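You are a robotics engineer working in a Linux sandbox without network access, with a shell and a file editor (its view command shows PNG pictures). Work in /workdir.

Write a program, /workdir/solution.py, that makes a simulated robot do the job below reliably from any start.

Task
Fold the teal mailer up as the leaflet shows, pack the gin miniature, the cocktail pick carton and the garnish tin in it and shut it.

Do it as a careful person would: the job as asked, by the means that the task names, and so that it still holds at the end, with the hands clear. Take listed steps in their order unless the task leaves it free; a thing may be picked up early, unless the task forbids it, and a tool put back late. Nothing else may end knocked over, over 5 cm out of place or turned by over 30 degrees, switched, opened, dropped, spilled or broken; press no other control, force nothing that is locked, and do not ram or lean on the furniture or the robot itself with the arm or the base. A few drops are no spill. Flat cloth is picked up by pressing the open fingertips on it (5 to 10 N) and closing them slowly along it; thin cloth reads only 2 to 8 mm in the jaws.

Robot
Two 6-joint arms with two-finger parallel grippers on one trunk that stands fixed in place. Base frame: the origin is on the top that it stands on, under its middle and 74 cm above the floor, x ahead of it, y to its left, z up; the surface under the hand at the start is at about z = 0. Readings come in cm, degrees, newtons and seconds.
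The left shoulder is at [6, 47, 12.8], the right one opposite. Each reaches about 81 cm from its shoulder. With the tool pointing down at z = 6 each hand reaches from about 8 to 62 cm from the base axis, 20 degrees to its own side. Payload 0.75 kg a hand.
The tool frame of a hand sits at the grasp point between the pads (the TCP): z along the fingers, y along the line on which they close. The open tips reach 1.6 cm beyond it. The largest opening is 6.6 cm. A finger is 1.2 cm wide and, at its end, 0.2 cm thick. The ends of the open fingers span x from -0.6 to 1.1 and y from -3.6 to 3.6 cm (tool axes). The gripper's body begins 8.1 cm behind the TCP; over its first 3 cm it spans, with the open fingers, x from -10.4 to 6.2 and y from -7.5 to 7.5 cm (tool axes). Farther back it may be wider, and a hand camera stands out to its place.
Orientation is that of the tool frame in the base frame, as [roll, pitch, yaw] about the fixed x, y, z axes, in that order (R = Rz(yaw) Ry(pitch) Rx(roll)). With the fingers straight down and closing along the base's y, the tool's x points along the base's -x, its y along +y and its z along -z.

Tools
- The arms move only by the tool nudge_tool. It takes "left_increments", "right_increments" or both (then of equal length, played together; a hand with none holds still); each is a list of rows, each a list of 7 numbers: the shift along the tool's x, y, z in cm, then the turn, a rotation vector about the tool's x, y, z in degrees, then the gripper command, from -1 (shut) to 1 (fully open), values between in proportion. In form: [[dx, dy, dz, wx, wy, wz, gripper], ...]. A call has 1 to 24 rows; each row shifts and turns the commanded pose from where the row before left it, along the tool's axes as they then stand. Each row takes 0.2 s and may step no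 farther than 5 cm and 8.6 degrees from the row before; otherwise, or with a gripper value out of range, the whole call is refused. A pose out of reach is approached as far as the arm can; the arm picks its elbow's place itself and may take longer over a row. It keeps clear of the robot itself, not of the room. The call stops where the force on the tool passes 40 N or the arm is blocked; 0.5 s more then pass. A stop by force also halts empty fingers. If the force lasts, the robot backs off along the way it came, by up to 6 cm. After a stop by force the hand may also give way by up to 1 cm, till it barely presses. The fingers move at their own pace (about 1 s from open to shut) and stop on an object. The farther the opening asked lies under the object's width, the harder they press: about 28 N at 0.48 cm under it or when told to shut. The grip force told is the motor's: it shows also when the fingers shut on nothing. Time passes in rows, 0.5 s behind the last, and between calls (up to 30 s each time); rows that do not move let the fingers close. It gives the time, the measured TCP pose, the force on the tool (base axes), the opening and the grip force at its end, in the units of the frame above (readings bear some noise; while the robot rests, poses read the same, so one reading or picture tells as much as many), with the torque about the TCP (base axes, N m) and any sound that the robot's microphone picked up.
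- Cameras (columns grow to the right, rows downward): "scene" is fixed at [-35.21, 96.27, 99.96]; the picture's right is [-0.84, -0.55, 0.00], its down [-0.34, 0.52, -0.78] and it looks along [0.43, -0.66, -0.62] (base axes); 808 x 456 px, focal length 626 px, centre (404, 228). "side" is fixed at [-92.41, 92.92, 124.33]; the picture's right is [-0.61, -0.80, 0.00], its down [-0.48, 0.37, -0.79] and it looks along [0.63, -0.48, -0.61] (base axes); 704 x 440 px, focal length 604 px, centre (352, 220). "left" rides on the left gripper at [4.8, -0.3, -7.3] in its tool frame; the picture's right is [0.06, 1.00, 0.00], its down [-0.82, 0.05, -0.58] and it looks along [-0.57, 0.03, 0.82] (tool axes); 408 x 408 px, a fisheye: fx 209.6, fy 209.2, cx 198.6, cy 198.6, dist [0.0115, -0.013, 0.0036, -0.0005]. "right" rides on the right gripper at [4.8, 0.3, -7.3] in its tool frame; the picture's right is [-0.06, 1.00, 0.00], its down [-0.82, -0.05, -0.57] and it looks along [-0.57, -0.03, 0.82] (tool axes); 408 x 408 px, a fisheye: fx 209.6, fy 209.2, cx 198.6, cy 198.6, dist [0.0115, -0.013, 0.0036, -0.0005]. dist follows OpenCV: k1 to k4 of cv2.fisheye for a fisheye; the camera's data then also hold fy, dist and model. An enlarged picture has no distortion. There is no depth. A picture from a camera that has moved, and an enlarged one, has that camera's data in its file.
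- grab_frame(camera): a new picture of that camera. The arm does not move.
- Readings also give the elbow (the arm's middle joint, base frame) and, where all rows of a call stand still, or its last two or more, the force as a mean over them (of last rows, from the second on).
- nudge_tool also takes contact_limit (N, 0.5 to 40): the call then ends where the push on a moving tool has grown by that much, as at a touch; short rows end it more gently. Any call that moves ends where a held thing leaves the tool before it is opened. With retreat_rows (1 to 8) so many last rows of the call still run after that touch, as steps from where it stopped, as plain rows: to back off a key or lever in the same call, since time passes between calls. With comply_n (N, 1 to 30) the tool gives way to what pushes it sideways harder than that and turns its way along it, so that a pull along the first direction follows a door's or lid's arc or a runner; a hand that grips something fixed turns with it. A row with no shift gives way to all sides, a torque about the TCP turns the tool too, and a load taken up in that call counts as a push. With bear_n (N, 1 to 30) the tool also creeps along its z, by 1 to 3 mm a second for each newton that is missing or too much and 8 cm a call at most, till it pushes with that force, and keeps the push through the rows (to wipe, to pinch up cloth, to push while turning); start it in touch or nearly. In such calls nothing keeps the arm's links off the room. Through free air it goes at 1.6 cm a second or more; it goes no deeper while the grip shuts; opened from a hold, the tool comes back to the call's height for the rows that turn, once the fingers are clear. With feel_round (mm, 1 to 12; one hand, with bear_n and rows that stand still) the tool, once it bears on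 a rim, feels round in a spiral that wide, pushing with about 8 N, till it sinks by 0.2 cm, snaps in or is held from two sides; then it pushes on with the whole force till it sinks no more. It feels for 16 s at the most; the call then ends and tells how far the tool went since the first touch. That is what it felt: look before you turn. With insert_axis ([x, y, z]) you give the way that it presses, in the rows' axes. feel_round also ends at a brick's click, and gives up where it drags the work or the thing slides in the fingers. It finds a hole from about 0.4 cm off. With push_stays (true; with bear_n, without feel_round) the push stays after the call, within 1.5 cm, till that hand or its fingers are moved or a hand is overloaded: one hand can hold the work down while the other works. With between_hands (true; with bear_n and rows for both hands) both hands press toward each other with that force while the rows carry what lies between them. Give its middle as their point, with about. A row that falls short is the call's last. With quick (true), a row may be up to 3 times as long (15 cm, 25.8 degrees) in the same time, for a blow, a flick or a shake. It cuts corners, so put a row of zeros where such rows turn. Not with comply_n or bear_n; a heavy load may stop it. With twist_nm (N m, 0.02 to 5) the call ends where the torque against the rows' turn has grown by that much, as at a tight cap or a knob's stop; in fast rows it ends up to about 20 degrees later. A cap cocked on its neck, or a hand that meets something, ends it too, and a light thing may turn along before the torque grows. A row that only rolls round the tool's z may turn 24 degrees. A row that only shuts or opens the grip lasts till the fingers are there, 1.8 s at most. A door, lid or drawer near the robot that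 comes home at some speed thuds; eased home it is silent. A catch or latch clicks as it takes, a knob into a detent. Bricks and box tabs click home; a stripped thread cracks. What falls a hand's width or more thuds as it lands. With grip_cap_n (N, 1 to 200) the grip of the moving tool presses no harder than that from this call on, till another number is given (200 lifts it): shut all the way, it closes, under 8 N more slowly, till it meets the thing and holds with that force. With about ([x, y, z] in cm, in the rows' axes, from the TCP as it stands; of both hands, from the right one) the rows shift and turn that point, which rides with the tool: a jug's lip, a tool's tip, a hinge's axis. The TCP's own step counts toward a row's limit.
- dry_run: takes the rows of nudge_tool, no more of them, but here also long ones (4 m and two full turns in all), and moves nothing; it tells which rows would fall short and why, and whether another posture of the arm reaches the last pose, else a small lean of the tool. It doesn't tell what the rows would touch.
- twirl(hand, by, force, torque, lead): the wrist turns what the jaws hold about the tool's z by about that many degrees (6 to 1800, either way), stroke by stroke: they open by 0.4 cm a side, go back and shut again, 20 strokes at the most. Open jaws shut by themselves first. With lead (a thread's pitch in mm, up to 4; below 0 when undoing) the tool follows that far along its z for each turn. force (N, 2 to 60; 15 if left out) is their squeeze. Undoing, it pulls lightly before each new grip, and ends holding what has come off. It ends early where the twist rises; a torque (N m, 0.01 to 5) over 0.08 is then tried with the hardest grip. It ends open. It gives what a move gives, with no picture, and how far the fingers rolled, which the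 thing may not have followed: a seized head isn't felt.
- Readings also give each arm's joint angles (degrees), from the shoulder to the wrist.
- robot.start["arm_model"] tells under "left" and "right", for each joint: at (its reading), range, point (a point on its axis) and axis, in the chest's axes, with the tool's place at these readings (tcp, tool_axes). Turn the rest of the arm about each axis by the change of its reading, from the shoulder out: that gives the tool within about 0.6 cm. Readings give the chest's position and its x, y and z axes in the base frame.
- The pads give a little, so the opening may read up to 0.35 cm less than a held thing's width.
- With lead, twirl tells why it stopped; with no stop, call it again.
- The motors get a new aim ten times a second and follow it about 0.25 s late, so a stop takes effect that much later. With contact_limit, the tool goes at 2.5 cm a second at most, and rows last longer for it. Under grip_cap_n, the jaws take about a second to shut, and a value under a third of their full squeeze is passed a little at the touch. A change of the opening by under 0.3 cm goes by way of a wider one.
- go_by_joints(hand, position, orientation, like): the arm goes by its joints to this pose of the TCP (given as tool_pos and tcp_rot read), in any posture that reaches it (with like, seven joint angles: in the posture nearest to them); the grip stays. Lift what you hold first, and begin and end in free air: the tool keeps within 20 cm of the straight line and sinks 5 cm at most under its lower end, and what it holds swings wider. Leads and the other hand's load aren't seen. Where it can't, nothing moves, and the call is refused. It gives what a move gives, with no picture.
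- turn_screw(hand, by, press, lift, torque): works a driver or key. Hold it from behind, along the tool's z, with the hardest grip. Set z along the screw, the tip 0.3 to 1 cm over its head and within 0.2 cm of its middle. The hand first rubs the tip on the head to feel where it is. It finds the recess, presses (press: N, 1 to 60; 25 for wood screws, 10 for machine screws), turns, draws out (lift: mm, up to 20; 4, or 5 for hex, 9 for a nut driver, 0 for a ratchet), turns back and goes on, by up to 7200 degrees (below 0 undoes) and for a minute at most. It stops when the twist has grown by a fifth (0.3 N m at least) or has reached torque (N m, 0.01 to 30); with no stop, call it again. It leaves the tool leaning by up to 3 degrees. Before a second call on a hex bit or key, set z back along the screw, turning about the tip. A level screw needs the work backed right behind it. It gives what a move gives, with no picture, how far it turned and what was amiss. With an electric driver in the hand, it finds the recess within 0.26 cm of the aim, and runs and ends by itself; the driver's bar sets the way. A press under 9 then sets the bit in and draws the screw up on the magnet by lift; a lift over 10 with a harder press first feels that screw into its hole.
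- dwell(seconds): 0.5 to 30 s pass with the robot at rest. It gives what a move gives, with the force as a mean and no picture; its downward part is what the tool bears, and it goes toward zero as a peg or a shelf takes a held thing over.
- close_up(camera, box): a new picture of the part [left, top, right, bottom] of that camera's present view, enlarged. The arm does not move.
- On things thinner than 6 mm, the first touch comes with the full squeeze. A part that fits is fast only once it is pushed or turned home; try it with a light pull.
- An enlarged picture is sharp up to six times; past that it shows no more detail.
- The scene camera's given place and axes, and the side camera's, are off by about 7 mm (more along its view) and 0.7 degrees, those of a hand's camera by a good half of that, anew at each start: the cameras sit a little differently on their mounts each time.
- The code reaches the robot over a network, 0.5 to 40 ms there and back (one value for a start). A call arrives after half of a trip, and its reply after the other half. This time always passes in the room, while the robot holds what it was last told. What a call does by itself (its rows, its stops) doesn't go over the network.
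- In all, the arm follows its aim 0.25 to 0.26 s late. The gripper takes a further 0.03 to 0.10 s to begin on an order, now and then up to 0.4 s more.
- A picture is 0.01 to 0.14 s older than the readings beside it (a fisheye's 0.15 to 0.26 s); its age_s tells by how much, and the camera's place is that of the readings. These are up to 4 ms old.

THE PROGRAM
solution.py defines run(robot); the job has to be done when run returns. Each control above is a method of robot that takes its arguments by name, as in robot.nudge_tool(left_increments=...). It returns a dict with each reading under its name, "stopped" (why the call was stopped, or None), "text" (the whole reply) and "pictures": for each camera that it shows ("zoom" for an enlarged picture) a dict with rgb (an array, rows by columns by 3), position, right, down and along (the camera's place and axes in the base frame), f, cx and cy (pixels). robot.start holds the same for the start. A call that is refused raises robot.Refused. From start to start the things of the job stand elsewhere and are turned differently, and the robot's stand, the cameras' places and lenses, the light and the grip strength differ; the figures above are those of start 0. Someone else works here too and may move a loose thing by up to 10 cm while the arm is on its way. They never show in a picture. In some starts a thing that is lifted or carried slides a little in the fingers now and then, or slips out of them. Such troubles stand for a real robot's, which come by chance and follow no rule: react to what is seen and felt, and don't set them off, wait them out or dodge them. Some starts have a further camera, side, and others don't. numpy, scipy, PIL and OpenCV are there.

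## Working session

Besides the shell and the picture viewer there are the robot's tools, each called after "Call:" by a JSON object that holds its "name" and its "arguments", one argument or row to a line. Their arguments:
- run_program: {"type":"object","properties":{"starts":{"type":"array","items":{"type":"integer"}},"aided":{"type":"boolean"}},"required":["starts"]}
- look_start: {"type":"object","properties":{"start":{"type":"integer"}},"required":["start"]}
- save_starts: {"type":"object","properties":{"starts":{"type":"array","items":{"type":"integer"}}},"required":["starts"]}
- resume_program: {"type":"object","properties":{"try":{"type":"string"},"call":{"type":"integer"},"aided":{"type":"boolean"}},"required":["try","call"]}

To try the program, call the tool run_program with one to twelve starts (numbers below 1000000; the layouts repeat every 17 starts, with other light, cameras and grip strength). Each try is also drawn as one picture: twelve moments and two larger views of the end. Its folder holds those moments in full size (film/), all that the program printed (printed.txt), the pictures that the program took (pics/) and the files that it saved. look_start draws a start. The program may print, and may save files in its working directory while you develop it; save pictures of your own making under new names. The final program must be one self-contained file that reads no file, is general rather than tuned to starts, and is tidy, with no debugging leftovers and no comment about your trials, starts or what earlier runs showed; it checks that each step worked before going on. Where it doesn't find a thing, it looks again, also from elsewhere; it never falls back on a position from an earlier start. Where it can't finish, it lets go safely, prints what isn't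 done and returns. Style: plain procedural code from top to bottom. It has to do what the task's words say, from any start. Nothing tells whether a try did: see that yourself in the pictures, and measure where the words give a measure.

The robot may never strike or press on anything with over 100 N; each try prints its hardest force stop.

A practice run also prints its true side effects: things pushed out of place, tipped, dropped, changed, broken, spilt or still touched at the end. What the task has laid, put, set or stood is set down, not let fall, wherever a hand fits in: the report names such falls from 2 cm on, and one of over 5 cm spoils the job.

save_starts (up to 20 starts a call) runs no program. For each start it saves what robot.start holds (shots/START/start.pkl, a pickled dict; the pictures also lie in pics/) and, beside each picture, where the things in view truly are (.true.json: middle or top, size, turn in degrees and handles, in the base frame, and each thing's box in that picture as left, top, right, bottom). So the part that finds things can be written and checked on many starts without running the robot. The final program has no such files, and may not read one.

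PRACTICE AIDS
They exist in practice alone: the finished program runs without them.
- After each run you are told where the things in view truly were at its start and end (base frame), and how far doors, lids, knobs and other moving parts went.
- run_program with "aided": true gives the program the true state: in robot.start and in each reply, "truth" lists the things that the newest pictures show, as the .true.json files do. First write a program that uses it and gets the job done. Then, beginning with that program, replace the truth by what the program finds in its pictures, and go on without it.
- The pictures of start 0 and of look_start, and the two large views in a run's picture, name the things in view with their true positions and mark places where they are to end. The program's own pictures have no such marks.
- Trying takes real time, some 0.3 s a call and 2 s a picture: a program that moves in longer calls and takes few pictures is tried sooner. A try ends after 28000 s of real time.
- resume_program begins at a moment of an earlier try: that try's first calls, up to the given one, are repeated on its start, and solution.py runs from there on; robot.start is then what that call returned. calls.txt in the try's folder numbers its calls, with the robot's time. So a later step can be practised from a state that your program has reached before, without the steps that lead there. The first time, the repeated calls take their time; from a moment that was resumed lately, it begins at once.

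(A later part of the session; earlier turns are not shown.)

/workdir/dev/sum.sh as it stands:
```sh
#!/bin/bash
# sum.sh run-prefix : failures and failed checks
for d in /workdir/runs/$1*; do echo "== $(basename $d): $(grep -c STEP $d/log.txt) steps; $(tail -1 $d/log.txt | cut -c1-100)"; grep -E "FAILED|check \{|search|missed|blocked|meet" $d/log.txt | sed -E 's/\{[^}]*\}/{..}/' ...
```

Call:
{"name": "run_program", "arguments": {
  "starts": [3,9,15,5,6,11,13,16],
  "aided": true
}}

```text
start 3: the program ran to its end; ended at 833 s after 509 calls; force stops 0; side effects: none; picture: runs/065_start3/film.png
truly, at the start (base frame, cm): teal mailer middle [25.8, 7.5, 0.1], turned 99.0 degrees; gin miniature middle [4.6, -26.3, 1.0], turned 116.0 degrees; teal mailer inside top [25.4, 7.5, 0.2], turned 99.0 degrees; cocktail pick carton middle [12.7, 31.3, 0.9], turned -95.0 degrees; garnish tin middle [26.5, 34.9, 0.9], turned -164.0 degrees; teal mailer left outer wall middle [27.5, -3.7, 0.1], turned to -0.0 degrees (shut 90.0, open 0.0); teal mailer left front ear middle [35.2, -1.8, 0.1], turned to -0.0 degrees (shut 90.0, open 0.0); teal mailer left wall top middle [27.9, -6.6, 0.1], turned to 0.0 degrees (shut 90.0, open 0.0); teal mailer front wall middle [33.7, 8.7, 0.1], turned to 0.0 degrees (shut 90.0, open 0.0); teal mailer left inner wall middle [28.3, -9.4, 0.1], turned to 0.0 degrees (shut 90.0, open 0.0); teal mailer left back ear middle [19.6, -4.2, 0.1], turned to 0.0 degrees (shut 90.0, open 0.0); teal mailer back wall middle [17.8, 6.3, 0.1], turned to -0.0 degrees (shut 90.0, open 0.0); teal mailer left lid wing middle [11.3, -4.5, 0.1], turned to 0.0 degrees (shut 90.0, open 0.0); teal mailer right front ear middle [32.0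, 19.3, 0.1], turned to -0.0 degrees (shut 90.0, open 0.0); teal mailer right outer wall middle [24.1, 18.7, 0.1], turned to -0.0 degrees (shut 90.0, open 0.0); teal mailer lid middle [10.0, 5.1, 0.1], turned to -0.0 degrees (shut 90.0, open 0.0)
truly, at the end (base frame, cm): teal mailer middle [26.5, 0.3, 0.1], turned 90.0 degrees; cocktail pick carton middle [26.4, 3.4, 1.1], turned 1.0 degrees; garnish tin middle [26.1, 3.3, 2.8], turned -106.0 degrees; teal mailer left wall top middle [26.5, -8.1, 5.5], turned to 87.8 degrees (shut 90.0, open 0.0); teal mailer right wall top middle [26.5, 8.6, 5.5], turned to 88.7 degrees (shut 90.0, open 0.0); teal mailer left outer wall middle [26.5, -8.3, 2.8], turned to 89.5 degrees (shut 90.0, open 0.0); teal mailer left lid wing middle [26.3, -7.3, 3.3], turned to 94.1 degrees (shut 90.0, open 0.0); teal mailer right outer wall middle [26.5, 8.9, 2.8], turned to 89.5 degrees (shut 90.0, open 0.0); teal mailer right lid wing middle [26.2, 7.9, 3.3], turned to 94.0 degrees (shut 90.0, open 0.0); teal mailer right inner wall middle [26.5, 8.4, 2.9], turned to 90.6 degrees (shut 90.0, open 0.0); teal mailer lid middle [26.2, 0.3, 5.3], turned to 94.5 degrees (shut 90.0, open 0.0); teal mailer back wall middle [21.0, 0.3, 2.8], turned to 87.7 degrees (shut 90.0, open 0.0); teal mailer tuck flap middle [31.5, 0.3, 2.7], turned to 84.7 degrees (shut 90.0, open 0.0); teal mailer front wall middle [31.8, 0.3, 2.8], turned to 90.4 degrees (shut 90.0, open 0.0)
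truly, parts that move: teal mailer left outer wall turns from 90 (shut) to 0 (open) degrees: -0 at the start, -0 to 90.5 on the way, 89.5 at the end; teal mailer left front ear turns from 90 (shut) to 0 (open) degrees: -0 at the start, -77.6 to 170.6 on the way, 89.5 at the end; teal mailer left wall top turns from 90 (shut) to 0 (open) degrees: 0 at the start, -0.1 to 96.6 on the way, 87.8 at the end; teal mailer front wall turns from 90 (shut) to 0 (open) degrees: 0 at the start, 0 to 163.3 on the way, 90.4 at the end; teal mailer left inner wall turns from 90 (shut) to 0 (open) degrees: 0 at the start, 0 to 99.1 on the way, 91.4 at the end; teal mailer left back ear turns from 90 (shut) to 0 (open) degrees: 0 at the start, -46.8 to 166.4 on the way, 89.5 at the end; teal mailer back wall turns from 90 (shut) to 0 (open) degrees: -0 at the start, -0.2 to 167.3 on the way, 87.7 at the end; teal mailer left lid wing turns from 90 (shut) to 0 (open) degrees: 0 at the start, 0 to 163.5 on the way, 94.1 at the end

start 9: the program ran to its end; ended at 922 s after 569 calls; force stops 0; side effects: none; picture: runs/065_start9/film.png
truly, at the start (base frame, cm): teal mailer middle [23.1, -0.4, 0.1], turned 117.0 degrees; gin miniature middle [18.9, -25.9, 1.0], turned -165.0 degrees; teal mailer inside top [22.7, -0.6, 0.2], turned 117.0 degrees; cocktail pick carton middle [1.8, 19.8, 0.9], turned 39.0 degrees; garnish tin middle [16.2, 33.3, 0.9], turned 33.0 degrees; teal mailer front wall middle [30.2, 3.3, 0.1], turned to 0.0 degrees (shut 90.0, open 0.0); teal mailer left front ear middle [35.0, -6.3, 0.1], turned to -0.0 degrees (shut 90.0, open 0.0); teal mailer left outer wall middle [28.2, -10.5, 0.1], turned to -0.0 degrees (shut 90.0,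 open 0.0); teal mailer left wall top middle [29.5, -13.1, 0.1], turned to 0.0 degrees (shut 90.0, open 0.0); teal mailer back wall middle [15.9, -4.0, 0.1], turned to -0.0 degrees (shut 90.0, open 0.0); teal mailer left back ear middle [20.9, -13.5, 0.1], turned to 0.0 degrees (shut 90.0, open 0.0); teal mailer left inner wall middle [30.8, -15.6, 0.1], turned to 0.0 degrees (shut 90.0, open 0.0); teal mailer right front ear middle [25.3, 12.7, 0.1], turned to -0.0 degrees (shut 90.0, open 0.0); teal mailer right outer wall middle [18.0, 9.7, 0.1], turned to -0.0 degrees (shut 90.0, open 0.0); teal mailer right wall top middle [16.6, 12.3, 0.1], turned to 0.0 degrees (shut 90.0, open 0.0); teal mailer right back ear middle [11.2, 5.6, 0.1], turned to 0.0 degrees (shut 90.0, open 0.0)
truly, at the end (base frame, cm): teal mailer middle [26.4, -0.2, 0.1], turned 87.0 degrees; gin miniature middle [26.1, -2.7, 1.2], turned 88.0 degrees; cocktail pick carton middle [26.1, 3.0, 1.1], turned -3.0 degrees; garnish tin middle [26.1, 3.0, 2.8], turned 91.0 degrees; teal mailer left wall top middle [25.9, -8.6, 5.5], turned to 87.2 degrees (shut 90.0, open 0.0); teal mailer right wall top middle [26.9, 8.2, 5.5], turned to 87.6 degrees (shut 90.0, open 0.0); teal mailer left outer wall middle [25.9, -8.8, 2.8], turned to 89.5 degrees (shut 90.0, open 0.0); teal mailer left inner wall middle [26.0, -8.3, 2.9], turned to 92.1 degrees (shut 90.0, open 0.0); teal mailer left front ear middle [28.9, -8.7, 2.6], turned to 89.5 degrees (shut 90.0, open 0.0); teal mailer right back ear middle [23.6, 8.3, 2.9], turned to 89.7 degrees (shut 90.0, open 0.0); teal mailer right outer wall middle [26.9, 8.4, 2.8], turned to 89.5 degrees (shut 90.0, open 0.0); teal mailer right lid wing middle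 [26.3, 7.4, 3.3], turned to 95.8 degrees (shut 90.0, open 0.0); teal mailer right inner wall middle [26.9, 7.9, 2.9], turned to 91.7 degrees (shut 90.0, open 0.0); teal mailer right front ear middle [29.9, 8.0, 2.6], turned to 89.5 degrees (shut 90.0, open 0.0); teal mailer lid middle [25.7, -0.2, 5.3], turned to 98.5 degrees (shut 90.0, open 0.0); teal mailer back wall middle [20.8, 0.1, 2.8], turned to 83.7 degrees (shut 90.0, open 0.0)
truly, parts that move: teal mailer front wall turns from 90 (shut) to 0 (open) degrees: 0 at the start, 0 to 163.1 on the way, 90.6 at the end; teal mailer left front ear turns from 90 (shut) to 0 (open) degrees: -0 at the start, -76.8 to 170.8 on the way, 89.5 at the end; teal mailer left outer wall turns from 90 (shut) to 0 (open) degrees: -0 at the start, -0 to 90.6 on the way, 89.5 at the end; teal mailer left wall top turns from 90 (shut) to 0 (open) degrees: 0 at the start, -0.4 to 92.6 on the way, 87.2 at the end; teal mailer back wall turns from 90 (shut) to 0 (open) degrees: -0 at the start, -0.1 to 166.2 on the way, 83.7 at the end; teal mailer left back ear turns from 90 (shut) to 0 (open) degrees: 0 at the start, -44.6 to 165.6 on the way, 89.7 at the end; teal mailer left inner wall turns from 90 (shut) to 0 (open) degrees: 0 at the start, 0 to 107.4 on the way, 92.1 at the end; teal mailer right front ear turns from 90 (shut) to 0 (open) degrees: -0 at the start, -76.8 to 171.5 on the way, 89.5 at the end

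start 15: the program ran to its end; ended at 671 s after 414 calls; force stops 0; side effects: none; picture: runs/065_start15/film.png
truly, at the start (base frame, cm): teal mailer middle [22.6, 25.1, 0.1], turned 93.0 degrees; gin miniature middle [24.6, -23.8, 1.0], turned 168.0 degrees; teal mailer inside top [22.2, 25.1, 0.2], turned 93.0 degrees; cocktail pick carton middle [12.7, 60.5, 0.9], turned -68.0 degrees; garnish tin middle [25.6, 55.1, 0.9], turned 76.0 degrees; teal mailer right front ear middle [29.9, 36.2, 0.1], turned to -0.0 degrees (shut 90.0, open 0.0); teal mailer right outer wall middle [22.0, 36.4, 0.1], turned to -0.0 degrees (shut 90.0, open 0.0); teal mailer right wall top middle [21.8, 39.3, 0.1], turned to 0.0 degrees (shut 90.0, open 0.0); teal mailer front wall middle [30.6, 25.5, 0.1], turned to 0.0 degrees (shut 90.0, open 0.0); teal mailer right inner wall middle [21.7, 42.2, 0.1], turned to 0.0 degrees (shut 90.0, open 0.0); teal mailer right back ear middle [14.2, 35.3, 0.1], turned to 0.0 degrees (shut 90.0, open 0.0); teal mailer back wall middle [14.6, 24.6, 0.1], turned to -0.0 degrees (shut 90.0, open 0.0); teal mailer left front ear middle [31.1, 14.9, 0.1], turned to -0.0 degrees (shut 90.0, open 0.0); teal mailer left outer wall middle [23.3, 13.8, 0.1], turned to -0.0 degrees (shut 90.0, open 0.0); teal mailer right lid wing middle [6.0, 33.9, 0.1], turned to 0.0 degrees (shut 90.0, open 0.0); teal mailer left wall top middle [23.4, 10.9, 0.1], turned to 0.0 degrees (shut 90.0, open 0.0)
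truly, at the end (base frame, cm): teal mailer middle [25.4, -0.2, 0.1], turned 87.0 degrees; gin miniature middle [23.7, -30.2, 1.0], turned 107.0 degrees; teal mailer inside top [25.0, -0.2, 0.2], turned 87.0 degrees; cocktail pick carton middle [12.7, 60.5, 0.9], turned -68.0 degrees; garnish tin middle [25.6, 55.1, 0.9], turned 76.0 degrees; teal mailer left inner wall middle [24.8, -12.1, 6.5], turned to 61.3 degrees (shut 90.0, open 0.0); teal mailer right lid wing middle [16.0, 10.0, 8.8], turned to 5.5 degrees (shut 90.0, open 0.0); teal mailer left lid wing middle [14.9, -9.5, 8.7], turned to 0.6 degrees (shut 90.0, open 0.0); teal mailer left wall top middle [24.8, -13.0, 3.9], turned to 9.9 degrees (shut 90.0, open 0.0); teal mailer right inner wall middle [26.2, 16.8, 1.2], turned to 0.9 degrees (shut 90.0, open 0.0); teal mailer right wall top middle [26.1, 14.0, 0.8], turned to 0.8 degrees (shut 90.0, open 0.0); teal mailer left outer wall middle [24.9, -10.8, 1.9], turned to 41.6 degrees (shut 90.0, open 0.0); teal mailer left back ear middle [21.8, -8.5, 2.8], turned to 87.4 degrees (shut 90.0, open 0.0); teal mailer left front ear middle [27.9, -8.7, 2.6], turned to 89.2 degrees (shut 90.0, open 0.0); teal mailer right back ear middle [22.6, 8.0, 2.8], turned to 96.4 degrees (shut 90.0, open 0.0); teal mailer right outer wall middle [25.9, 11.1, 0.4], turned to 7.0 degrees (shut 90.0, open 0.0)
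truly, parts that move: teal mailer right front ear turns from 90 (shut) to 0 (open) degrees: -0 at the start, -75.1 to 172 on the way, 94.8 at the end; teal mailer right outer wall turns from 90 (shut) to 0 (open) degrees: -0 at the start, -0.1 to 21.8 on the way, 7 at the end; teal mailer right wall top turns from 90 (shut) to 0 (open) degrees: 0 at the start, -0.4 to 2.1 on the way, 0.8 at the end; teal mailer front wall turns from 90 (shut) to 0 (open) degrees: 0 at the start, 0 to 162.4 on the way, 91.9 at the end; teal mailer right inner wall turns from 90 (shut) to 0 (open) degrees: 0 at the start, 0 to 1.7 on the way, 0.9 at the end; teal mailer right back ear turns from 90 (shut) to 0 (open) degrees: 0 at the start, -80.6 to 166.2 on the way, 96.4 at the end; teal mailer back wall turns from 90 (shut) to 0 (open) degrees: -0 at the start, -0.3 to 167 on the way, 87.1 at the end; teal mailer left front ear turns from 90 (shut) to 0 (open) degrees: -0 at the start, -75.1 to 172 on the way, 89.2 at the end
GiveUp('an inner side wall could not be folded') ['fold_tray', 'persist']

start 5: the program ran to its end; ended at 918 s after 577 calls; force stops 1, the hardest at 40 N; side effects: none; picture: runs/065_start5/film.png
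truly, at the start (base frame, cm): teal mailer middle [26.4, 5.8, 0.1], turned 99.0 degrees; gin miniature middle [28.0, -26.6, 1.0], turned 42.0 degrees; teal mailer inside top [26.0, 5.7, 0.2], turned 99.0 degrees; cocktail pick carton middle [8.3, 22.2, 0.9], turned -11.0 degrees; garnish tin middle [18.1, 36.9, 0.9], turned -39.0 degrees; teal mailer left outer wall middle [28.1, -5.4, 0.1], turned to -0.0 degrees (shut 90.0, open 0.0); teal mailer left front ear middle [35.8, -3.6, 0.1], turned to -0.0 degrees (shut 90.0, open 0.0); teal mailer left wall top middle [28.5, -8.3, 0.1], turned to 0.0 degrees (shut 90.0, open 0.0); teal mailer front wall middle [34.4, 7.0, 0.1], turned to 0.0 degrees (shut 90.0, open 0.0); teal mailer left back ear middle [20.2, -5.9, 0.1], turned to 0.0 degrees (shut 90.0, open 0.0); teal mailer left inner wall middle [29.0, -11.1, 0.1], turned to 0.0 degrees (shut 90.0, open 0.0); teal mailer back wall middle [18.5, 4.6, 0.1], turned to -0.0 degrees (shut 90.0, open 0.0); teal mailer right outer wall middle [24.8, 17.0, 0.1], turned to -0.0 degrees (shut 90.0, open 0.0); teal mailer right front ear middle [32.7, 17.5, 0.1], turned to -0.0 degrees (shut 90.0, open 0.0); teal mailer left lid wing middle [11.9, -6.2, 0.1], turned to 0.0 degrees (shut 90.0, open 0.0); teal mailer right inner wall middle [23.9, 22.7, 0.1], turned to 0.0 degrees (shut 90.0, open 0.0)
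truly, at the end (base frame, cm): teal mailer middle [28.0, -0.2, 0.1], turned 82.0 degrees; cocktail pick carton middle [28.3, 3.0, 1.1], turned -10.0 degrees; garnish tin middle [28.1, 2.8, 2.8], turned 12.0 degrees; teal mailer left wall top middle [26.9, -8.5, 5.5], turned to 87.5 degrees (shut 90.0, open 0.0); teal mailer right wall top middle [29.2, 8.1, 5.5], turned to 87.9 degrees (shut 90.0, open 0.0); teal mailer left outer wall middle [26.9, -8.7, 2.8], turned to 89.5 degrees (shut 90.0, open 0.0); teal mailer left inner wall middle [26.9, -8.2, 2.9], turned to 91.8 degrees (shut 90.0, open 0.0); teal mailer left front ear middle [29.9, -8.9, 2.6], turned to 89.5 degrees (shut 90.0, open 0.0); teal mailer right outer wall middle [29.2, 8.3, 2.8], turned to 89.5 degrees (shut 90.0, open 0.0); teal mailer right lid wing middle [28.8, 7.5, 3.3], turned to 90.9 degrees (shut 90.0, open 0.0); teal mailer right inner wall middle [29.2, 7.8, 2.9], turned to 91.3 degrees (shut 90.0, open 0.0); teal mailer lid middle [27.6, -0.1, 5.3], turned to 95.3 degrees (shut 90.0, open 0.0); teal mailer front wall middle [33.3, -0.9, 2.8], turned to 89.9 degrees (shut 90.0, open 0.0); teal mailer tuck flap middle [33.0, -0.9, 2.7], turned to 83.8 degrees (shut 90.0, open 0.0)
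truly, parts that move: teal mailer left outer wall turns from 90 (shut) to 0 (open) degrees: -0 at the start, -0.1 to 90.8 on the way, 89.5 at the end; teal mailer left front ear turns from 90 (shut) to 0 (open) degrees: -0 at the start, -77 to 169.4 on the way, 89.5 at the end; teal mailer left wall top turns from 90 (shut) to 0 (open) degrees: 0 at the start, -0.2 to 92.1 on the way, 87.5 at the end; teal mailer front wall turns from 90 (shut) to 0 (open) degrees: 0 at the start, 0 to 163.1 on the way, 89.9 at the end; teal mailer left back ear turns from 90 (shut) to 0 (open) degrees: 0 at the start, -46 to 169.1 on the way, 89.4 at the end; teal mailer left inner wall turns from 90 (shut) to 0 (open) degrees: 0 at the start, 0 to 108.6 on the way, 91.8 at the end; teal mailer back wall turns from 90 (shut) to 0 (open) degrees: -0 at the start, -0.1 to 166.8 on the way, 87 at the end; teal mailer right outer wall turns from 90 (shut) to 0 (open) degrees: -0 at the start, -0.1 to 90.6 on the way, 89.5 at the end

start 6: the program ran to its end; ended at 875 s after 544 calls; force stops 0; side effects: none; picture: runs/065_start6/film.png
truly, at the start (base frame, cm): teal mailer middle [23.4, 2.9, 0.1], turned 109.0 degrees; gin miniature middle [10.7, -24.0, 1.0], turned 2.0 degrees; teal mailer inside top [23.0, 2.7, 0.2], turned 109.0 degrees; cocktail pick carton middle [4.9, 20.5, 0.9], turned -161.0 degrees; garnish tin middle [26.8, 31.4, 0.9], turned -58.0 degrees; teal mailer left outer wall middle [27.0, -7.8, 0.1], turned to -0.0 degrees (shut 90.0, open 0.0); teal mailer left front ear middle [34.2, -4.7, 0.1], turned to -0.0 degrees (shut 90.0, open 0.0); teal mailer front wall middle [30.9, 5.4, 0.1], turned to 0.0 degrees (shut 90.0,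 open 0.0); teal mailer left wall top middle [27.9, -10.6, 0.1], turned to 0.0 degrees (shut 90.0, open 0.0); teal mailer left inner wall middle [28.8, -13.4, 0.1], turned to 0.0 degrees (shut 90.0, open 0.0); teal mailer left back ear middle [19.3, -9.8, 0.1], turned to 0.0 degrees (shut 90.0, open 0.0); teal mailer back wall middle [15.7, 0.3, 0.1], turned to -0.0 degrees (shut 90.0, open 0.0); teal mailer right front ear middle [27.4, 15.5, 0.1], turned to -0.0 degrees (shut 90.0, open 0.0); teal mailer right outer wall middle [19.7, 13.6, 0.1], turned to -0.0 degrees (shut 90.0, open 0.0); teal mailer left lid wing middle [11.2, -11.6, 0.1], turned to 0.0 degrees (shut 90.0, open 0.0); teal mailer lid middle [8.2, -2.3, 0.1], turned to -0.0 degrees (shut 90.0, open 0.0)
truly, at the end (base frame, cm): teal mailer middle [27.1, 0.0, 0.1], turned 88.0 degrees; gin miniature middle [26.4, -3.0, 1.2], turned -93.0 degrees; cocktail pick carton middle [27.0, 3.1, 1.1], turned 178.0 degrees; garnish tin middle [26.8, 2.7, 2.8], turned 1.0 degrees; teal mailer left wall top middle [26.8, -8.4, 5.5], turned to 88.3 degrees (shut 90.0, open 0.0); teal mailer right wall top middle [27.4, 8.3, 5.5], turned to 88.4 degrees (shut 90.0, open 0.0); teal mailer left outer wall middle [26.8, -8.6, 2.8], turned to 89.5 degrees (shut 90.0, open 0.0); teal mailer right outer wall middle [27.4, 8.6, 2.8], turned to 89.5 degrees (shut 90.0, open 0.0); teal mailer left inner wall middle [26.8, -8.1, 2.9], turned to 90.9 degrees (shut 90.0, open 0.0); teal mailer right lid wing middle [27.0, 7.6, 3.3], turned to 93.8 degrees (shut 90.0, open 0.0); teal mailer right inner wall middle [27.4, 8.0, 2.9], turned to 90.9 degrees (shut 90.0, open 0.0); teal mailer left front ear middle [29.8,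 -8.5, 2.7], turned to 89.5 degrees (shut 90.0, open 0.0); teal mailer right front ear middle [30.4, 8.2, 2.7], turned to 89.5 degrees (shut 90.0, open 0.0); teal mailer lid middle [26.6, 0.0, 5.3], turned to 96.1 degrees (shut 90.0, open 0.0); teal mailer back wall middle [21.6, 0.2, 2.8], turned to 86.2 degrees (shut 90.0, open 0.0); teal mailer tuck flap middle [32.0, -0.2, 2.7], turned to 83.0 degrees (shut 90.0, open 0.0)
truly, parts that move: teal mailer left outer wall turns from 90 (shut) to 0 (open) degrees: -0 at the start, -0.1 to 90.6 on the way, 89.5 at the end; teal mailer left front ear turns from 90 (shut) to 0 (open) degrees: -0 at the start, -78.2 to 170.5 on the way, 89.5 at the end; teal mailer front wall turns from 90 (shut) to 0 (open) degrees: 0 at the start, 0 to 163.5 on the way, 89.7 at the end; teal mailer left wall top turns from 90 (shut) to 0 (open) degrees: 0 at the start, -0.2 to 90 on the way, 88.3 at the end; teal mailer left inner wall turns from 90 (shut) to 0 (open) degrees: 0 at the start, 0 to 107.7 on the way, 90.9 at the end; teal mailer left back ear turns from 90 (shut) to 0 (open) degrees: 0 at the start, -46.6 to 169.5 on the way, 89.4 at the end; teal mailer back wall turns from 90 (shut) to 0 (open) degrees: -0 at the start, -0.1 to 167.2 on the way, 86.2 at the end; teal mailer right front ear turns from 90 (shut) to 0 (open) degrees: -0 at the start, -78.2 to 171.6 on the way, 89.5 at the end

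start 11: the program ran to its end; ended at 852 s after 536 calls; force stops 0; side effects: none; picture: runs/065_start11/film.png
truly, at the start (base frame, cm): teal mailer middle [22.3, -3.8, 0.1], turned 90.0 degrees; gin miniature middle [4.4, -24.8, 1.0], turned -37.0 degrees; teal mailer inside top [21.9, -3.8, 0.2], turned 90.0 degrees; cocktail pick carton middle [4.9, 29.5, 0.9], turned 106.0 degrees; garnish tin middle [20.1, 25.2, 0.9], turned -96.0 degrees; teal mailer front wall middle [30.3, -3.8, 0.1], turned to 0.0 degrees (shut 90.0, open 0.0); teal mailer left front ear middle [30.2, -14.5, 0.1], turned to -0.0 degrees (shut 90.0, open 0.0); teal mailer right front ear middle [30.2, 6.9, 0.1], turned to -0.0 degrees (shut 90.0, open 0.0); teal mailer left outer wall middle [22.3, -15.1, 0.1], turned to -0.0 degrees (shut 90.0, open 0.0); teal mailer right inner wall middle [22.4, 13.3, 0.1], turned to 0.0 degrees (shut 90.0, open 0.0); teal mailer right wall top middle [22.4, 10.4, 0.1], turned to 0.0 degrees (shut 90.0, open 0.0); teal mailer left wall top middle [22.3, -18.0, 0.1], turned to 0.0 degrees (shut 90.0, open 0.0); teal mailer right outer wall middle [22.3, 7.5, 0.1], turned to -0.0 degrees (shut 90.0, open 0.0); teal mailer left inner wall middle [22.3, -20.9, 0.1], turned to 0.0 degrees (shut 90.0, open 0.0); teal mailer back wall middle [14.3, -3.8, 0.1], turned to -0.0 degrees (shut 90.0, open 0.0); teal mailer left back ear middle [14.4, -14.5, 0.1], turned to 0.0 degrees (shut 90.0, open 0.0)
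truly, at the end (base frame, cm): teal mailer middle [26.3, -0.2, 0.1], turned 89.0 degrees; gin miniature middle [25.6, -3.2, 1.2], turned -93.0 degrees; cocktail pick carton middle [26.5, 2.8, 1.1], turned 179.0 degrees; garnish tin middle [25.8, 2.7, 2.8], turned -41.0 degrees; teal mailer left wall top middle [26.1, -8.6, 5.5], turned to 88.4 degrees (shut 90.0, open 0.0); teal mailer right wall top middle [26.5, 8.2, 5.5], turned to 88.4 degrees (shut 90.0, open 0.0); teal mailer left outer wall middle [26.1, -8.8, 2.8], turned to 89.5 degrees (shut 90.0, open 0.0); teal mailer left inner wall middle [26.1, -8.3, 2.9], turned to 90.8 degrees (shut 90.0, open 0.0); teal mailer right outer wall middle [26.5, 8.4, 2.8], turned to 89.5 degrees (shut 90.0, open 0.0); teal mailer left front ear middle [29.1, -8.6, 2.6], turned to 89.5 degrees (shut 90.0, open 0.0); teal mailer right lid wing middle [26.2, 7.4, 3.3], turned to 93.9 degrees (shut 90.0, open 0.0); teal mailer right inner wall middle [26.5, 7.9, 2.9], turned to 90.8 degrees (shut 90.0, open 0.0); teal mailer right front ear middle [29.5, 8.1, 2.6], turned to 89.5 degrees (shut 90.0, open 0.0); teal mailer lid middle [25.9, -0.2, 5.3], turned to 95.3 degrees (shut 90.0, open 0.0); teal mailer back wall middle [20.8, -0.1, 2.8], turned to 87.0 degrees (shut 90.0, open 0.0); teal mailer tuck flap middle [31.3, -0.3, 2.7], turned to 83.9 degrees (shut 90.0, open 0.0)
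truly, parts that move: teal mailer front wall turns from 90 (shut) to 0 (open) degrees: 0 at the start, -1.6 to 163.7 on the way, 90.3 at the end; teal mailer left front ear turns from 90 (shut) to 0 (open) degrees: -0 at the start, -78.8 to 170.9 on the way, 89.5 at the end; teal mailer right front ear turns from 90 (shut) to 0 (open) degrees: -0 at the start, -78.8 to 172 on the way, 89.5 at the end; teal mailer left outer wall turns from 90 (shut) to 0 (open) degrees: -0 at the start, -0 to 90.6 on the way, 89.5 at the end; teal mailer right inner wall turns from 90 (shut) to 0 (open) degrees: 0 at the start, 0 to 106.9 on the way, 90.8 at the end; teal mailer right wall top turns from 90 (shut) to 0 (open) degrees: 0 at the start, -0.1 to 92.4 on the way, 88.4 at the end; teal mailer left wall top turns from 90 (shut) to 0 (open) degrees: 0 at the start, -0.2 to 96.3 on the way, 88.4 at the end; teal mailer right outer wall turns from 90 (shut) to 0 (open) degrees: -0 at the start, -0 to 90.6 on the way, 89.5 at the end

start 13: the program ran to its end; ended at 838 s after 507 calls; force stops 0; side effects: none; picture: runs/065_start13/film.png
truly, at the start (base frame, cm): teal mailer middle [24.6, 4.6, 0.1], turned 84.0 degrees; gin miniature middle [3.3, -22.0, 1.0], turned 25.0 degrees; teal mailer inside top [24.2, 4.6, 0.2], turned 84.0 degrees; cocktail pick carton middle [24.9, 30.1, 0.9], turned 19.0 degrees; garnish tin middle [11.5, 34.1, 0.9], turned 100.0 degrees; teal mailer front wall middle [32.6, 3.8, 0.1], turned to 0.0 degrees (shut 90.0, open 0.0); teal mailer left front ear middle [31.4, -6.8, 0.1], turned to -0.0 degrees (shut 90.0, open 0.0); teal mailer left outer wall middle [23.5, -6.7, 0.1], turned to -0.0 degrees (shut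 90.0, open 0.0); teal mailer left wall top middle [23.2, -9.6, 0.1], turned to 0.0 degrees (shut 90.0, open 0.0); teal mailer left inner wall middle [23.0, -12.5, 0.1], turned to 0.0 degrees (shut 90.0, open 0.0); teal mailer left back ear middle [15.7, -5.3, 0.1], turned to 0.0 degrees (shut 90.0, open 0.0); teal mailer back wall middle [16.6, 5.4, 0.1], turned to -0.0 degrees (shut 90.0, open 0.0); teal mailer right front ear middle [33.5, 14.4, 0.1], turned to -0.0 degrees (shut 90.0, open 0.0); teal mailer right outer wall middle [25.7, 15.8, 0.1], turned to -0.0 degrees (shut 90.0, open 0.0); teal mailer right wall top middle [26.0, 18.7, 0.1], turned to 0.0 degrees (shut 90.0, open 0.0); teal mailer right back ear middle [17.8, 16.0, 0.1], turned to 0.0 degrees (shut 90.0, open 0.0)
truly, at the end (base frame, cm): teal mailer middle [26.8, -0.2, 0.1], turned 88.0 degrees; cocktail pick carton middle [26.8, 2.7, 1.1], turned -2.0 degrees; garnish tin middle [26.8, 2.7, 2.8], turned 157.0 degrees; teal mailer left wall top middle [26.5, -8.6, 5.5], turned to 87.6 degrees (shut 90.0, open 0.0); teal mailer right wall top middle [27.0, 8.2, 5.5], turned to 88.0 degrees (shut 90.0, open 0.0); teal mailer left outer wall middle [26.5, -8.8, 2.8], turned to 89.5 degrees (shut 90.0, open 0.0); teal mailer left lid wing middle [26.3, -7.7, 3.3], turned to 96.0 degrees (shut 90.0, open 0.0); teal mailer left inner wall middle [26.5, -8.3, 2.9], turned to 91.6 degrees (shut 90.0, open 0.0); teal mailer right outer wall middle [27.0, 8.4, 2.8], turned to 89.5 degrees (shut 90.0, open 0.0); teal mailer right lid wing middle [26.7, 7.5, 3.3], turned to 91.9 degrees (shut 90.0, open 0.0); teal mailer right inner wall middle [27.0, 7.9, 2.9], turned to 91.3 degrees (shut 90.0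, open 0.0); teal mailer lid middle [26.4, -0.2, 5.3], turned to 95.1 degrees (shut 90.0, open 0.0); teal mailer back wall middle [21.3, -0.1, 2.8], turned to 87.2 degrees (shut 90.0, open 0.0); teal mailer tuck flap middle [31.8, -0.4, 2.7], turned to 84.1 degrees (shut 90.0, open 0.0); teal mailer front wall middle [32.1, -0.4, 2.8], turned to 90.3 degrees (shut 90.0, open 0.0)
truly, parts that move: teal mailer front wall turns from 90 (shut) to 0 (open) degrees: 0 at the start, 0 to 163.3 on the way, 90.3 at the end; teal mailer left front ear turns from 90 (shut) to 0 (open) degrees: -0 at the start, -77.8 to 172 on the way, 89.5 at the end; teal mailer left outer wall turns from 90 (shut) to 0 (open) degrees: -0 at the start, -0 to 90.6 on the way, 89.5 at the end; teal mailer left wall top turns from 90 (shut) to 0 (open) degrees: 0 at the start, -0.2 to 89.1 on the way, 87.6 at the end; teal mailer left inner wall turns from 90 (shut) to 0 (open) degrees: 0 at the start, 0 to 108.2 on the way, 91.6 at the end; teal mailer left back ear turns from 90 (shut) to 0 (open) degrees: 0 at the start, -46.2 to 169.9 on the way, 89.5 at the end; teal mailer back wall turns from 90 (shut) to 0 (open) degrees: -0 at the start, -0 to 166.9 on the way, 87.2 at the end; teal mailer right front ear turns from 90 (shut) to 0 (open) degrees: -0 at the start, -77.8 to 171.1 on the way, 89.5 at the end

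start 16: the program ran to its end; ended at 935 s after 605 calls; force stops 1, the hardest at 40 N; side effects: none; picture: runs/065_start16/film.png
truly, at the start (base frame, cm): teal mailer middle [22.2, 5.6, 0.1], turned 108.0 degrees; gin miniature middle [10.2, -24.8, 1.0], turned 82.0 degrees; teal mailer inside top [21.8, 5.5, 0.2], turned 108.0 degrees; cocktail pick carton middle [15.2, 22.3, 1.1], turned 10.0 degrees; garnish tin middle [3.3, 22.5, 0.9], turned 111.0 degrees; teal mailer right front ear middle [26.4, 18.2, 0.1], turned to -0.0 degrees (shut 90.0, open 0.0); teal mailer right inner wall middle [16.9, 21.9, 0.1], turned to 0.0 degrees (shut 90.0, open 0.0); teal mailer right wall top middle [17.8, 19.2, 0.1], turned to -0.0 degrees (shut 90.0, open 0.0); teal mailer right outer wall middle [18.7, 16.4, 0.1], turned to -0.0 degrees (shut 90.0, open 0.0); teal mailer front wall middle [29.8, 8.1, 0.1], turned to -0.0 degrees (shut 90.0, open 0.0); teal mailer right back ear middle [11.4, 13.3, 0.1], turned to 0.0 degrees (shut 90.0, open 0.0); teal mailer left front ear middle [33.0, -2.1, 0.1], turned to -0.0 degrees (shut 90.0, open 0.0); teal mailer back wall middle [14.5, 3.1, 0.1], turned to -0.0 degrees (shut 90.0, open 0.0); teal mailer left inner wall middle [27.5, -10.6, 0.1], turned to 0.0 degrees (shut 90.0, open 0.0); teal mailer left outer wall middle [25.7, -5.1, 0.1], turned to -0.0 degrees (shut 90.0, open 0.0); teal mailer right lid wing middle [3.8, 9.9, 0.1], turned to 0.0 degrees (shut 90.0, open 0.0)
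truly, at the end (base frame, cm): teal mailer middle [27.0, -0.3, 0.1], turned 87.0 degrees; cocktail pick carton middle [27.4, 2.8, 1.1], turned -4.0 degrees; garnish tin middle [27.0, 2.4, 2.8], turned 168.0 degrees; teal mailer left wall top middle [26.6, -8.6, 5.5], turned to 88.0 degrees (shut 90.0, open 0.0); teal mailer right wall top middle [27.4, 8.1, 5.5], turned to 88.1 degrees (shut 90.0, open 0.0); teal mailer left outer wall middle [26.6, -8.9, 2.8], turned to 89.5 degrees (shut 90.0, open 0.0); teal mailer left lid wing middle [26.3, -7.8, 3.3], turned to 96.1 degrees (shut 90.0, open 0.0); teal mailer left inner wall middle [26.6, -8.3, 2.9], turned to 91.2 degrees (shut 90.0, open 0.0); teal mailer left front ear middle [29.6, -8.8, 2.6], turned to 89.5 degrees (shut 90.0, open 0.0); teal mailer right outer wall middle [27.5, 8.3, 2.8], turned to 89.5 degrees (shut 90.0, open 0.0); teal mailer right lid wing middle [27.1, 7.4, 3.3], turned to 93.6 degrees (shut 90.0, open 0.0); teal mailer right inner wall middle [27.4, 7.8, 2.9], turned to 91.1 degrees (shut 90.0, open 0.0); teal mailer right front ear middle [30.5, 7.9, 2.6], turned to 89.5 degrees (shut 90.0, open 0.0); teal mailer lid middle [26.6, -0.2, 5.3], turned to 95.2 degrees (shut 90.0, open 0.0); teal mailer back wall middle [21.5, 0.0, 2.8], turned to 87.0 degrees (shut 90.0, open 0.0); teal mailer tuck flap middle [32.0, -0.5, 2.7], turned to 83.9 degrees (shut 90.0, open 0.0)
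truly, parts that move: teal mailer right front ear turns from 90 (shut) to 0 (open) degrees: -0 at the start, -77.3 to 172 on the way, 89.5 at the end; teal mailer right inner wall turns from 90 (shut) to 0 (open) degrees: 0 at the start, 0 to 99.7 on the way, 91.1 at the end; teal mailer right wall top turns from 90 (shut) to 0 (open) degrees: -0 at the start, -0.3 to 93.7 on the way, 88.1 at the end; teal mailer right outer wall turns from 90 (shut) to 0 (open) degrees: -0 at the start, -0.1 to 90.6 on the way, 89.5 at the end; teal mailer front wall turns from 90 (shut) to 0 (open) degrees: -0 at the start, -0 to 163.2 on the way, 90.2 at the end; teal mailer right back ear turns from 90 (shut) to 0 (open) degrees: 0 at the start, -81.9 to 168.5 on the way, 89.5 at the end; teal mailer left front ear turns from 90 (shut) to 0 (open) degrees: -0 at the start, -77.3 to 171.7 on the way, 89.5 at the end; teal mailer back wall turns from 90 (shut) to 0 (open) degrees: -0 at the start, -0.1 to 168.3 on the way, 87 at the end
```

```bash
cd /workdir; N=14 dev/sum.sh 065; grep -h "half\|^check ok.*T=\(6\|7\)" runs/065_*/log.txt | cut -c1-120; grep -A70 "STEP an outer" runs/065_start15/log.txt | cut -c1-190 | head -60
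```

```text
== 065_start11: 14 steps; END #536 t=852 B=87 L=95 rw=94 M[26.3, -0.2, 0.1]y89t0
== 065_start13: 14 steps; END #507 t=838 B=87 L=95 T=84 lw=96 rw=92 M[26.8, -0.2, 0.1]y88t0
== 065_start15: 12 steps; 
check {..} #293 t=501 F=92 B=86 lfe=89 lt=41 li=62 lw=1 rfe=96 rbe=97 ro=1 rt=1 ri=1 M[25.5, 0.9, 0.1]y85t0
check {..} #330 t=552 F=91 B=85 lfe=90 lt=18 li=66 rfe=96 rbe=97 ro=6 rt=1 ri=1 M[25.5, 0.2, 0.1]y88t0
check {..} #367 t=604 F=91 B=90 lfe=89 lt=28 li=73 rfe=96 rbe=97 ro=6 rt=1 ri=1 M[25.6, 0.3, 0.1]y86t0
check {..} #402 t=655 F=92 B=88 lbe=87 lo=41 lt=10 li=61 rfe=96 rbe=96 ro=19 rt=1 M[25.6, -1.0, 2.9]y88t19
== 065_start16: 16 steps; END #605 t=935 B=87 L=95 lw=96 rw=94 M[27.0, -0.3, 0.1]y87t0
  FAILED 66 a hand met something in its way ['lift_front_edge:1173', 'place_blank:1160', 'slide_mailer:1123', 'play:621']  M[22.5, 5.4, 0.1]y107t0
check {..} #82 t=106  M[23.0, 5.4, 0.1]y106t0
  FAILED 176 the lid wing was missed ['fold_back:1322'] F=83 lfe=-42 rfe=-42 M[31.9, -0.5, 3.6]y90t8
check {..} #194 t=284 F=83 lfe=-42 lbe=1 rfe=-42 rbe=1 M[31.7, -0.6, 0.1]y90t0
== 065_start3: 14 steps; END #509 t=833 B=88 L=94 T=85 lw=94 rw=94 M[26.5, 0.3, 0.1]y90t0
== 065_start5: 15 steps; END #577 t=918 B=87 L=95 T=84 rw=91 M[28.0, -0.2, 0.1]y82t0
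  FAILED 65 a hand met something in its way ['lift_front_edge:1173', 'place_blank:1160', 'slide_mailer:1123', 'play:621']  M[27.0, 4.9, 0.1]y96t0
check {..} #79 t=108  M[27.5, 5.0, 0.1]y96t0
== 065_start6: 14 steps; END #544 t=875 B=86 L=96 rw=94 M[27.1, 0.0, 0.1]y88t0
== 065_start9: 14 steps; END #569 t=922 L=98 rw=96 M[26.4, -0.2, 0.1]y87t0
check ok #493 t=770 B=87 L=4 T=66 lw=94 rw=94 M[24.9, -0.3, 0.1]y91t0
  half 70 19
check ok #465 t=757 B=87 L=2 T=68 lw=96 rw=92 M[25.7, -0.2, 0.1]y90t0
  half 120 22
check ok #562 t=856 B=87 L=-2 T=69 lw=96 rw=94 M[25.8, -0.4, 0.1]y90t0
  half 120 20
check ok #467 t=753 B=88 L=-1 T=69 lw=94 rw=94 M[25.7, 0.2, 0.1]y91t0
  half 128 23
check ok #535 t=837 B=87 L=-1 T=70 lw=97 rw=91 M[26.6, -0.2, 0.1]y87t0
  half 112 20
check ok #502 t=797 B=86 L=-2 T=70 lw=93 rw=94 M[26.6, 0.1, 0.1]y88t0
  half 119 16
check ok #526 t=840 B=84 L=3 T=67 lw=94 rw=96 M[25.3, -0.4, 0.1]y89t0
  half 116 19
STEP an outer side wall right 259
over #269 t=467 F=92 B=86 L=-48 lfe=97 lbe=98 lo=90 lt=65 li=14 rfe=96 rbe=97 ro=1 M[25.6, 0.9, 0.1]y85t0
  shapes [-135]
check ok #276 t=476 F=92 B=86 lfe=97 lt=35 li=1 lw=1 rfe=96 rbe=97 ro=1 rt=1 ri=1 M[25.6, 0.9, 0.1]y85t0
STEP an inner side wall right 276
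rolled #281 [89.8, 71.9, 108.4, 89.5, 89.5] 91.5 85.8 [-8.19 -0.01  1.38] F[ 8 -2  1] g0.54 0
drawn #282 [89.8, 71.9, 108.4, 89.5, 89.5] 91.5 85.8 [-8.19  0.    1.37] F[-8  4  1] g0.55 0
drawn #283 [89.8, 72.6, 107.6, 89.5, 89.5] 91.5 85.8 [-8.21 -0.    1.19] F[ 4 -1 21] g0.56 0
drawn #284 [89.8, 73.1, 107.2, 89.5, 89.5] 91.5 85.8 [-8.21  0.    0.76] F[10 -2 22] g0.59 0
drawn #285 [89.8, 73.6, 106.7, 89.5, 89.5] 91.5 85.8 [-8.19  0.02  0.27] F[10 -3 22] g0.59 0
  shapes [ 2 47]
check {('outer', -1): 46, ('top', -1): 50, ('inner', -1): 62} #293 t=501 F=92 B=86 lfe=89 lt=41 li=62 lw=1 rfe=96 rbe=97 ro=1 rt=1 ri=1 M[25.5, 0.9, 0.1]y85t0
STEP an inner side wall right 303
  gap 0.09
rolled #318 [71.9, 6.5, 109.1, 89.3, 87.2] 91.4 85.9 [-7.67 -0.08  1.98] F[14 -4  0] g4.59 0
drawn #319 [72.1, 8.3, 107.5, 89.4, 88.5] 91.4 86.0 [-7.71 -0.07  1.94] F[-10   5  11] g4.64 0
drawn #320 [73.5, 10.7, 105.6, 89.7, 87.4] 91.5 86.0 [-7.68  0.42  0.08] F[10 -1 14] g4.25 0
drawn #321 [73.6, 10.3, 106.1, 89.5, 87.4] 91.5 86.0 [-7.68  0.43  0.01] F[14  0 20] g4.25 0
drawn #322 [73.8, 8.6, 107.7, 89.5, 87.5] 91.5 86.0 [-7.67  0.44 -0.12] F[13 -1 28] g4.23 0
  shapes [14 52]
check {('outer', -1): 46, ('top', -1): 50, ('inner', -1): 62} #330 t=552 F=91 B=85 lfe=90 lt=18 li=66 rfe=96 rbe=97 ro=6 rt=1 ri=1 M[25.5, 0.2, 0.1]y88t0
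STEP an inner side wall right 340
  gap 0.06
rolled #355 [90.4, 54.4, 125.2, 89.9, 89.9] 91.4 90.0 [-8.21 -0.06  1.39] F[15 -4  0] g0.48 0
drawn #356 [90.5, 54.6, 124.9, 89.9, 89.9] 91.5 90.0 [-8.22 -0.04  1.4 ] F[-4  3 -1] g0.57 0
drawn #357 [90.4, 56.2, 123.5, 89.9, 89.9] 91.5 90.0 [-8.21 -0.02  1.2 ] F[ 9 -2 20] g0.53 0
drawn #358 [90.3, 58.1, 121.6, 89.8, 89.8] 91.5 90.0 [-8.22 -0.03  0.95] F[ 9 -1 24] g0.59 0
drawn #359 [90.1, 62.2, 117.7, 89.6, 89.6] 91.5 90.0 [-8.25  0.02  0.26] F[12 -3 20] g0.59 0
  shapes [ 4 48]
check {('outer', -1): 46, ('top', -1): 50, ('inner', -1): 62} #367 t=604 F=91 B=90 lfe=89 lt=28 li=73 rfe=96 rbe=97 ro=6 rt=1 ri=1 M[25.6, 0.3, 0.1]y86t0
STEP an inner side wall right 377
  gap 0.09
rolled #390 [77.2, 0.0, 116.9, 89.2, 88.5] 91.6 88.8 [-7.32  0.06  2.23] F[17 -5  2] g4.54 0
drawn #391 [77.7, 3.4, 114.0, 92.4, 93.3] 91.6 89.0 [-7.3   0.05  1.76] F[-9  5 10] g4.54 0
drawn #392 [78.6, 5.0, 113.2, 92.7, 93.5] 91.6 89.0 [-7.35  0.54  0.07] F[11 -1 13] g4.19 0
drawn #393 [78.9, 3.1, 115.2, 92.0, 92.6] 91.6 89.0 [-7.33  0.55 -0.01] F[15 -2 18] g4.15 0
drawn #394 [79.2, 1.9, 116.5, 91.1, 91.7] 91.6 89.1 [-7.32  0.56 -0.09] F[13  0 28] g4.1 0
  shapes [17 12]
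check {('outer', -1): 48, ('top', -1): 30, ('inner', -1): 5} #402 t=655 F=92 B=88 lbe=87 lo=41 lt=10 li=61 rfe=96 rbe=96 ro=19 rt=1 M[25.6, -1.0, 2.9]y88t19
Traceback (most recent call last):
  File "solution.py", line 2054, in run
    main()
    ~~~~^^
  File "solution.py", line 2117, in main
    fold_tray(clear_the_way())
    ~~~~~~~~~^^^^^^^^^^^^^^^^^
  File "solution.py", line 1973, in fold_tray
    persist("an inner side wall", roll_inner_wall, h, rolled)
    ~~~~~~~^^^^^^^^^^^^^^^^^^^^^^^^^^^^^^^^^^^^^^^^^^^^^^^^^^
  File "solution.py", line 1955, in persist
    raise GiveUp(what + " could not be folded")
<run_path>.GiveUp: an inner side wall could not be folded
```

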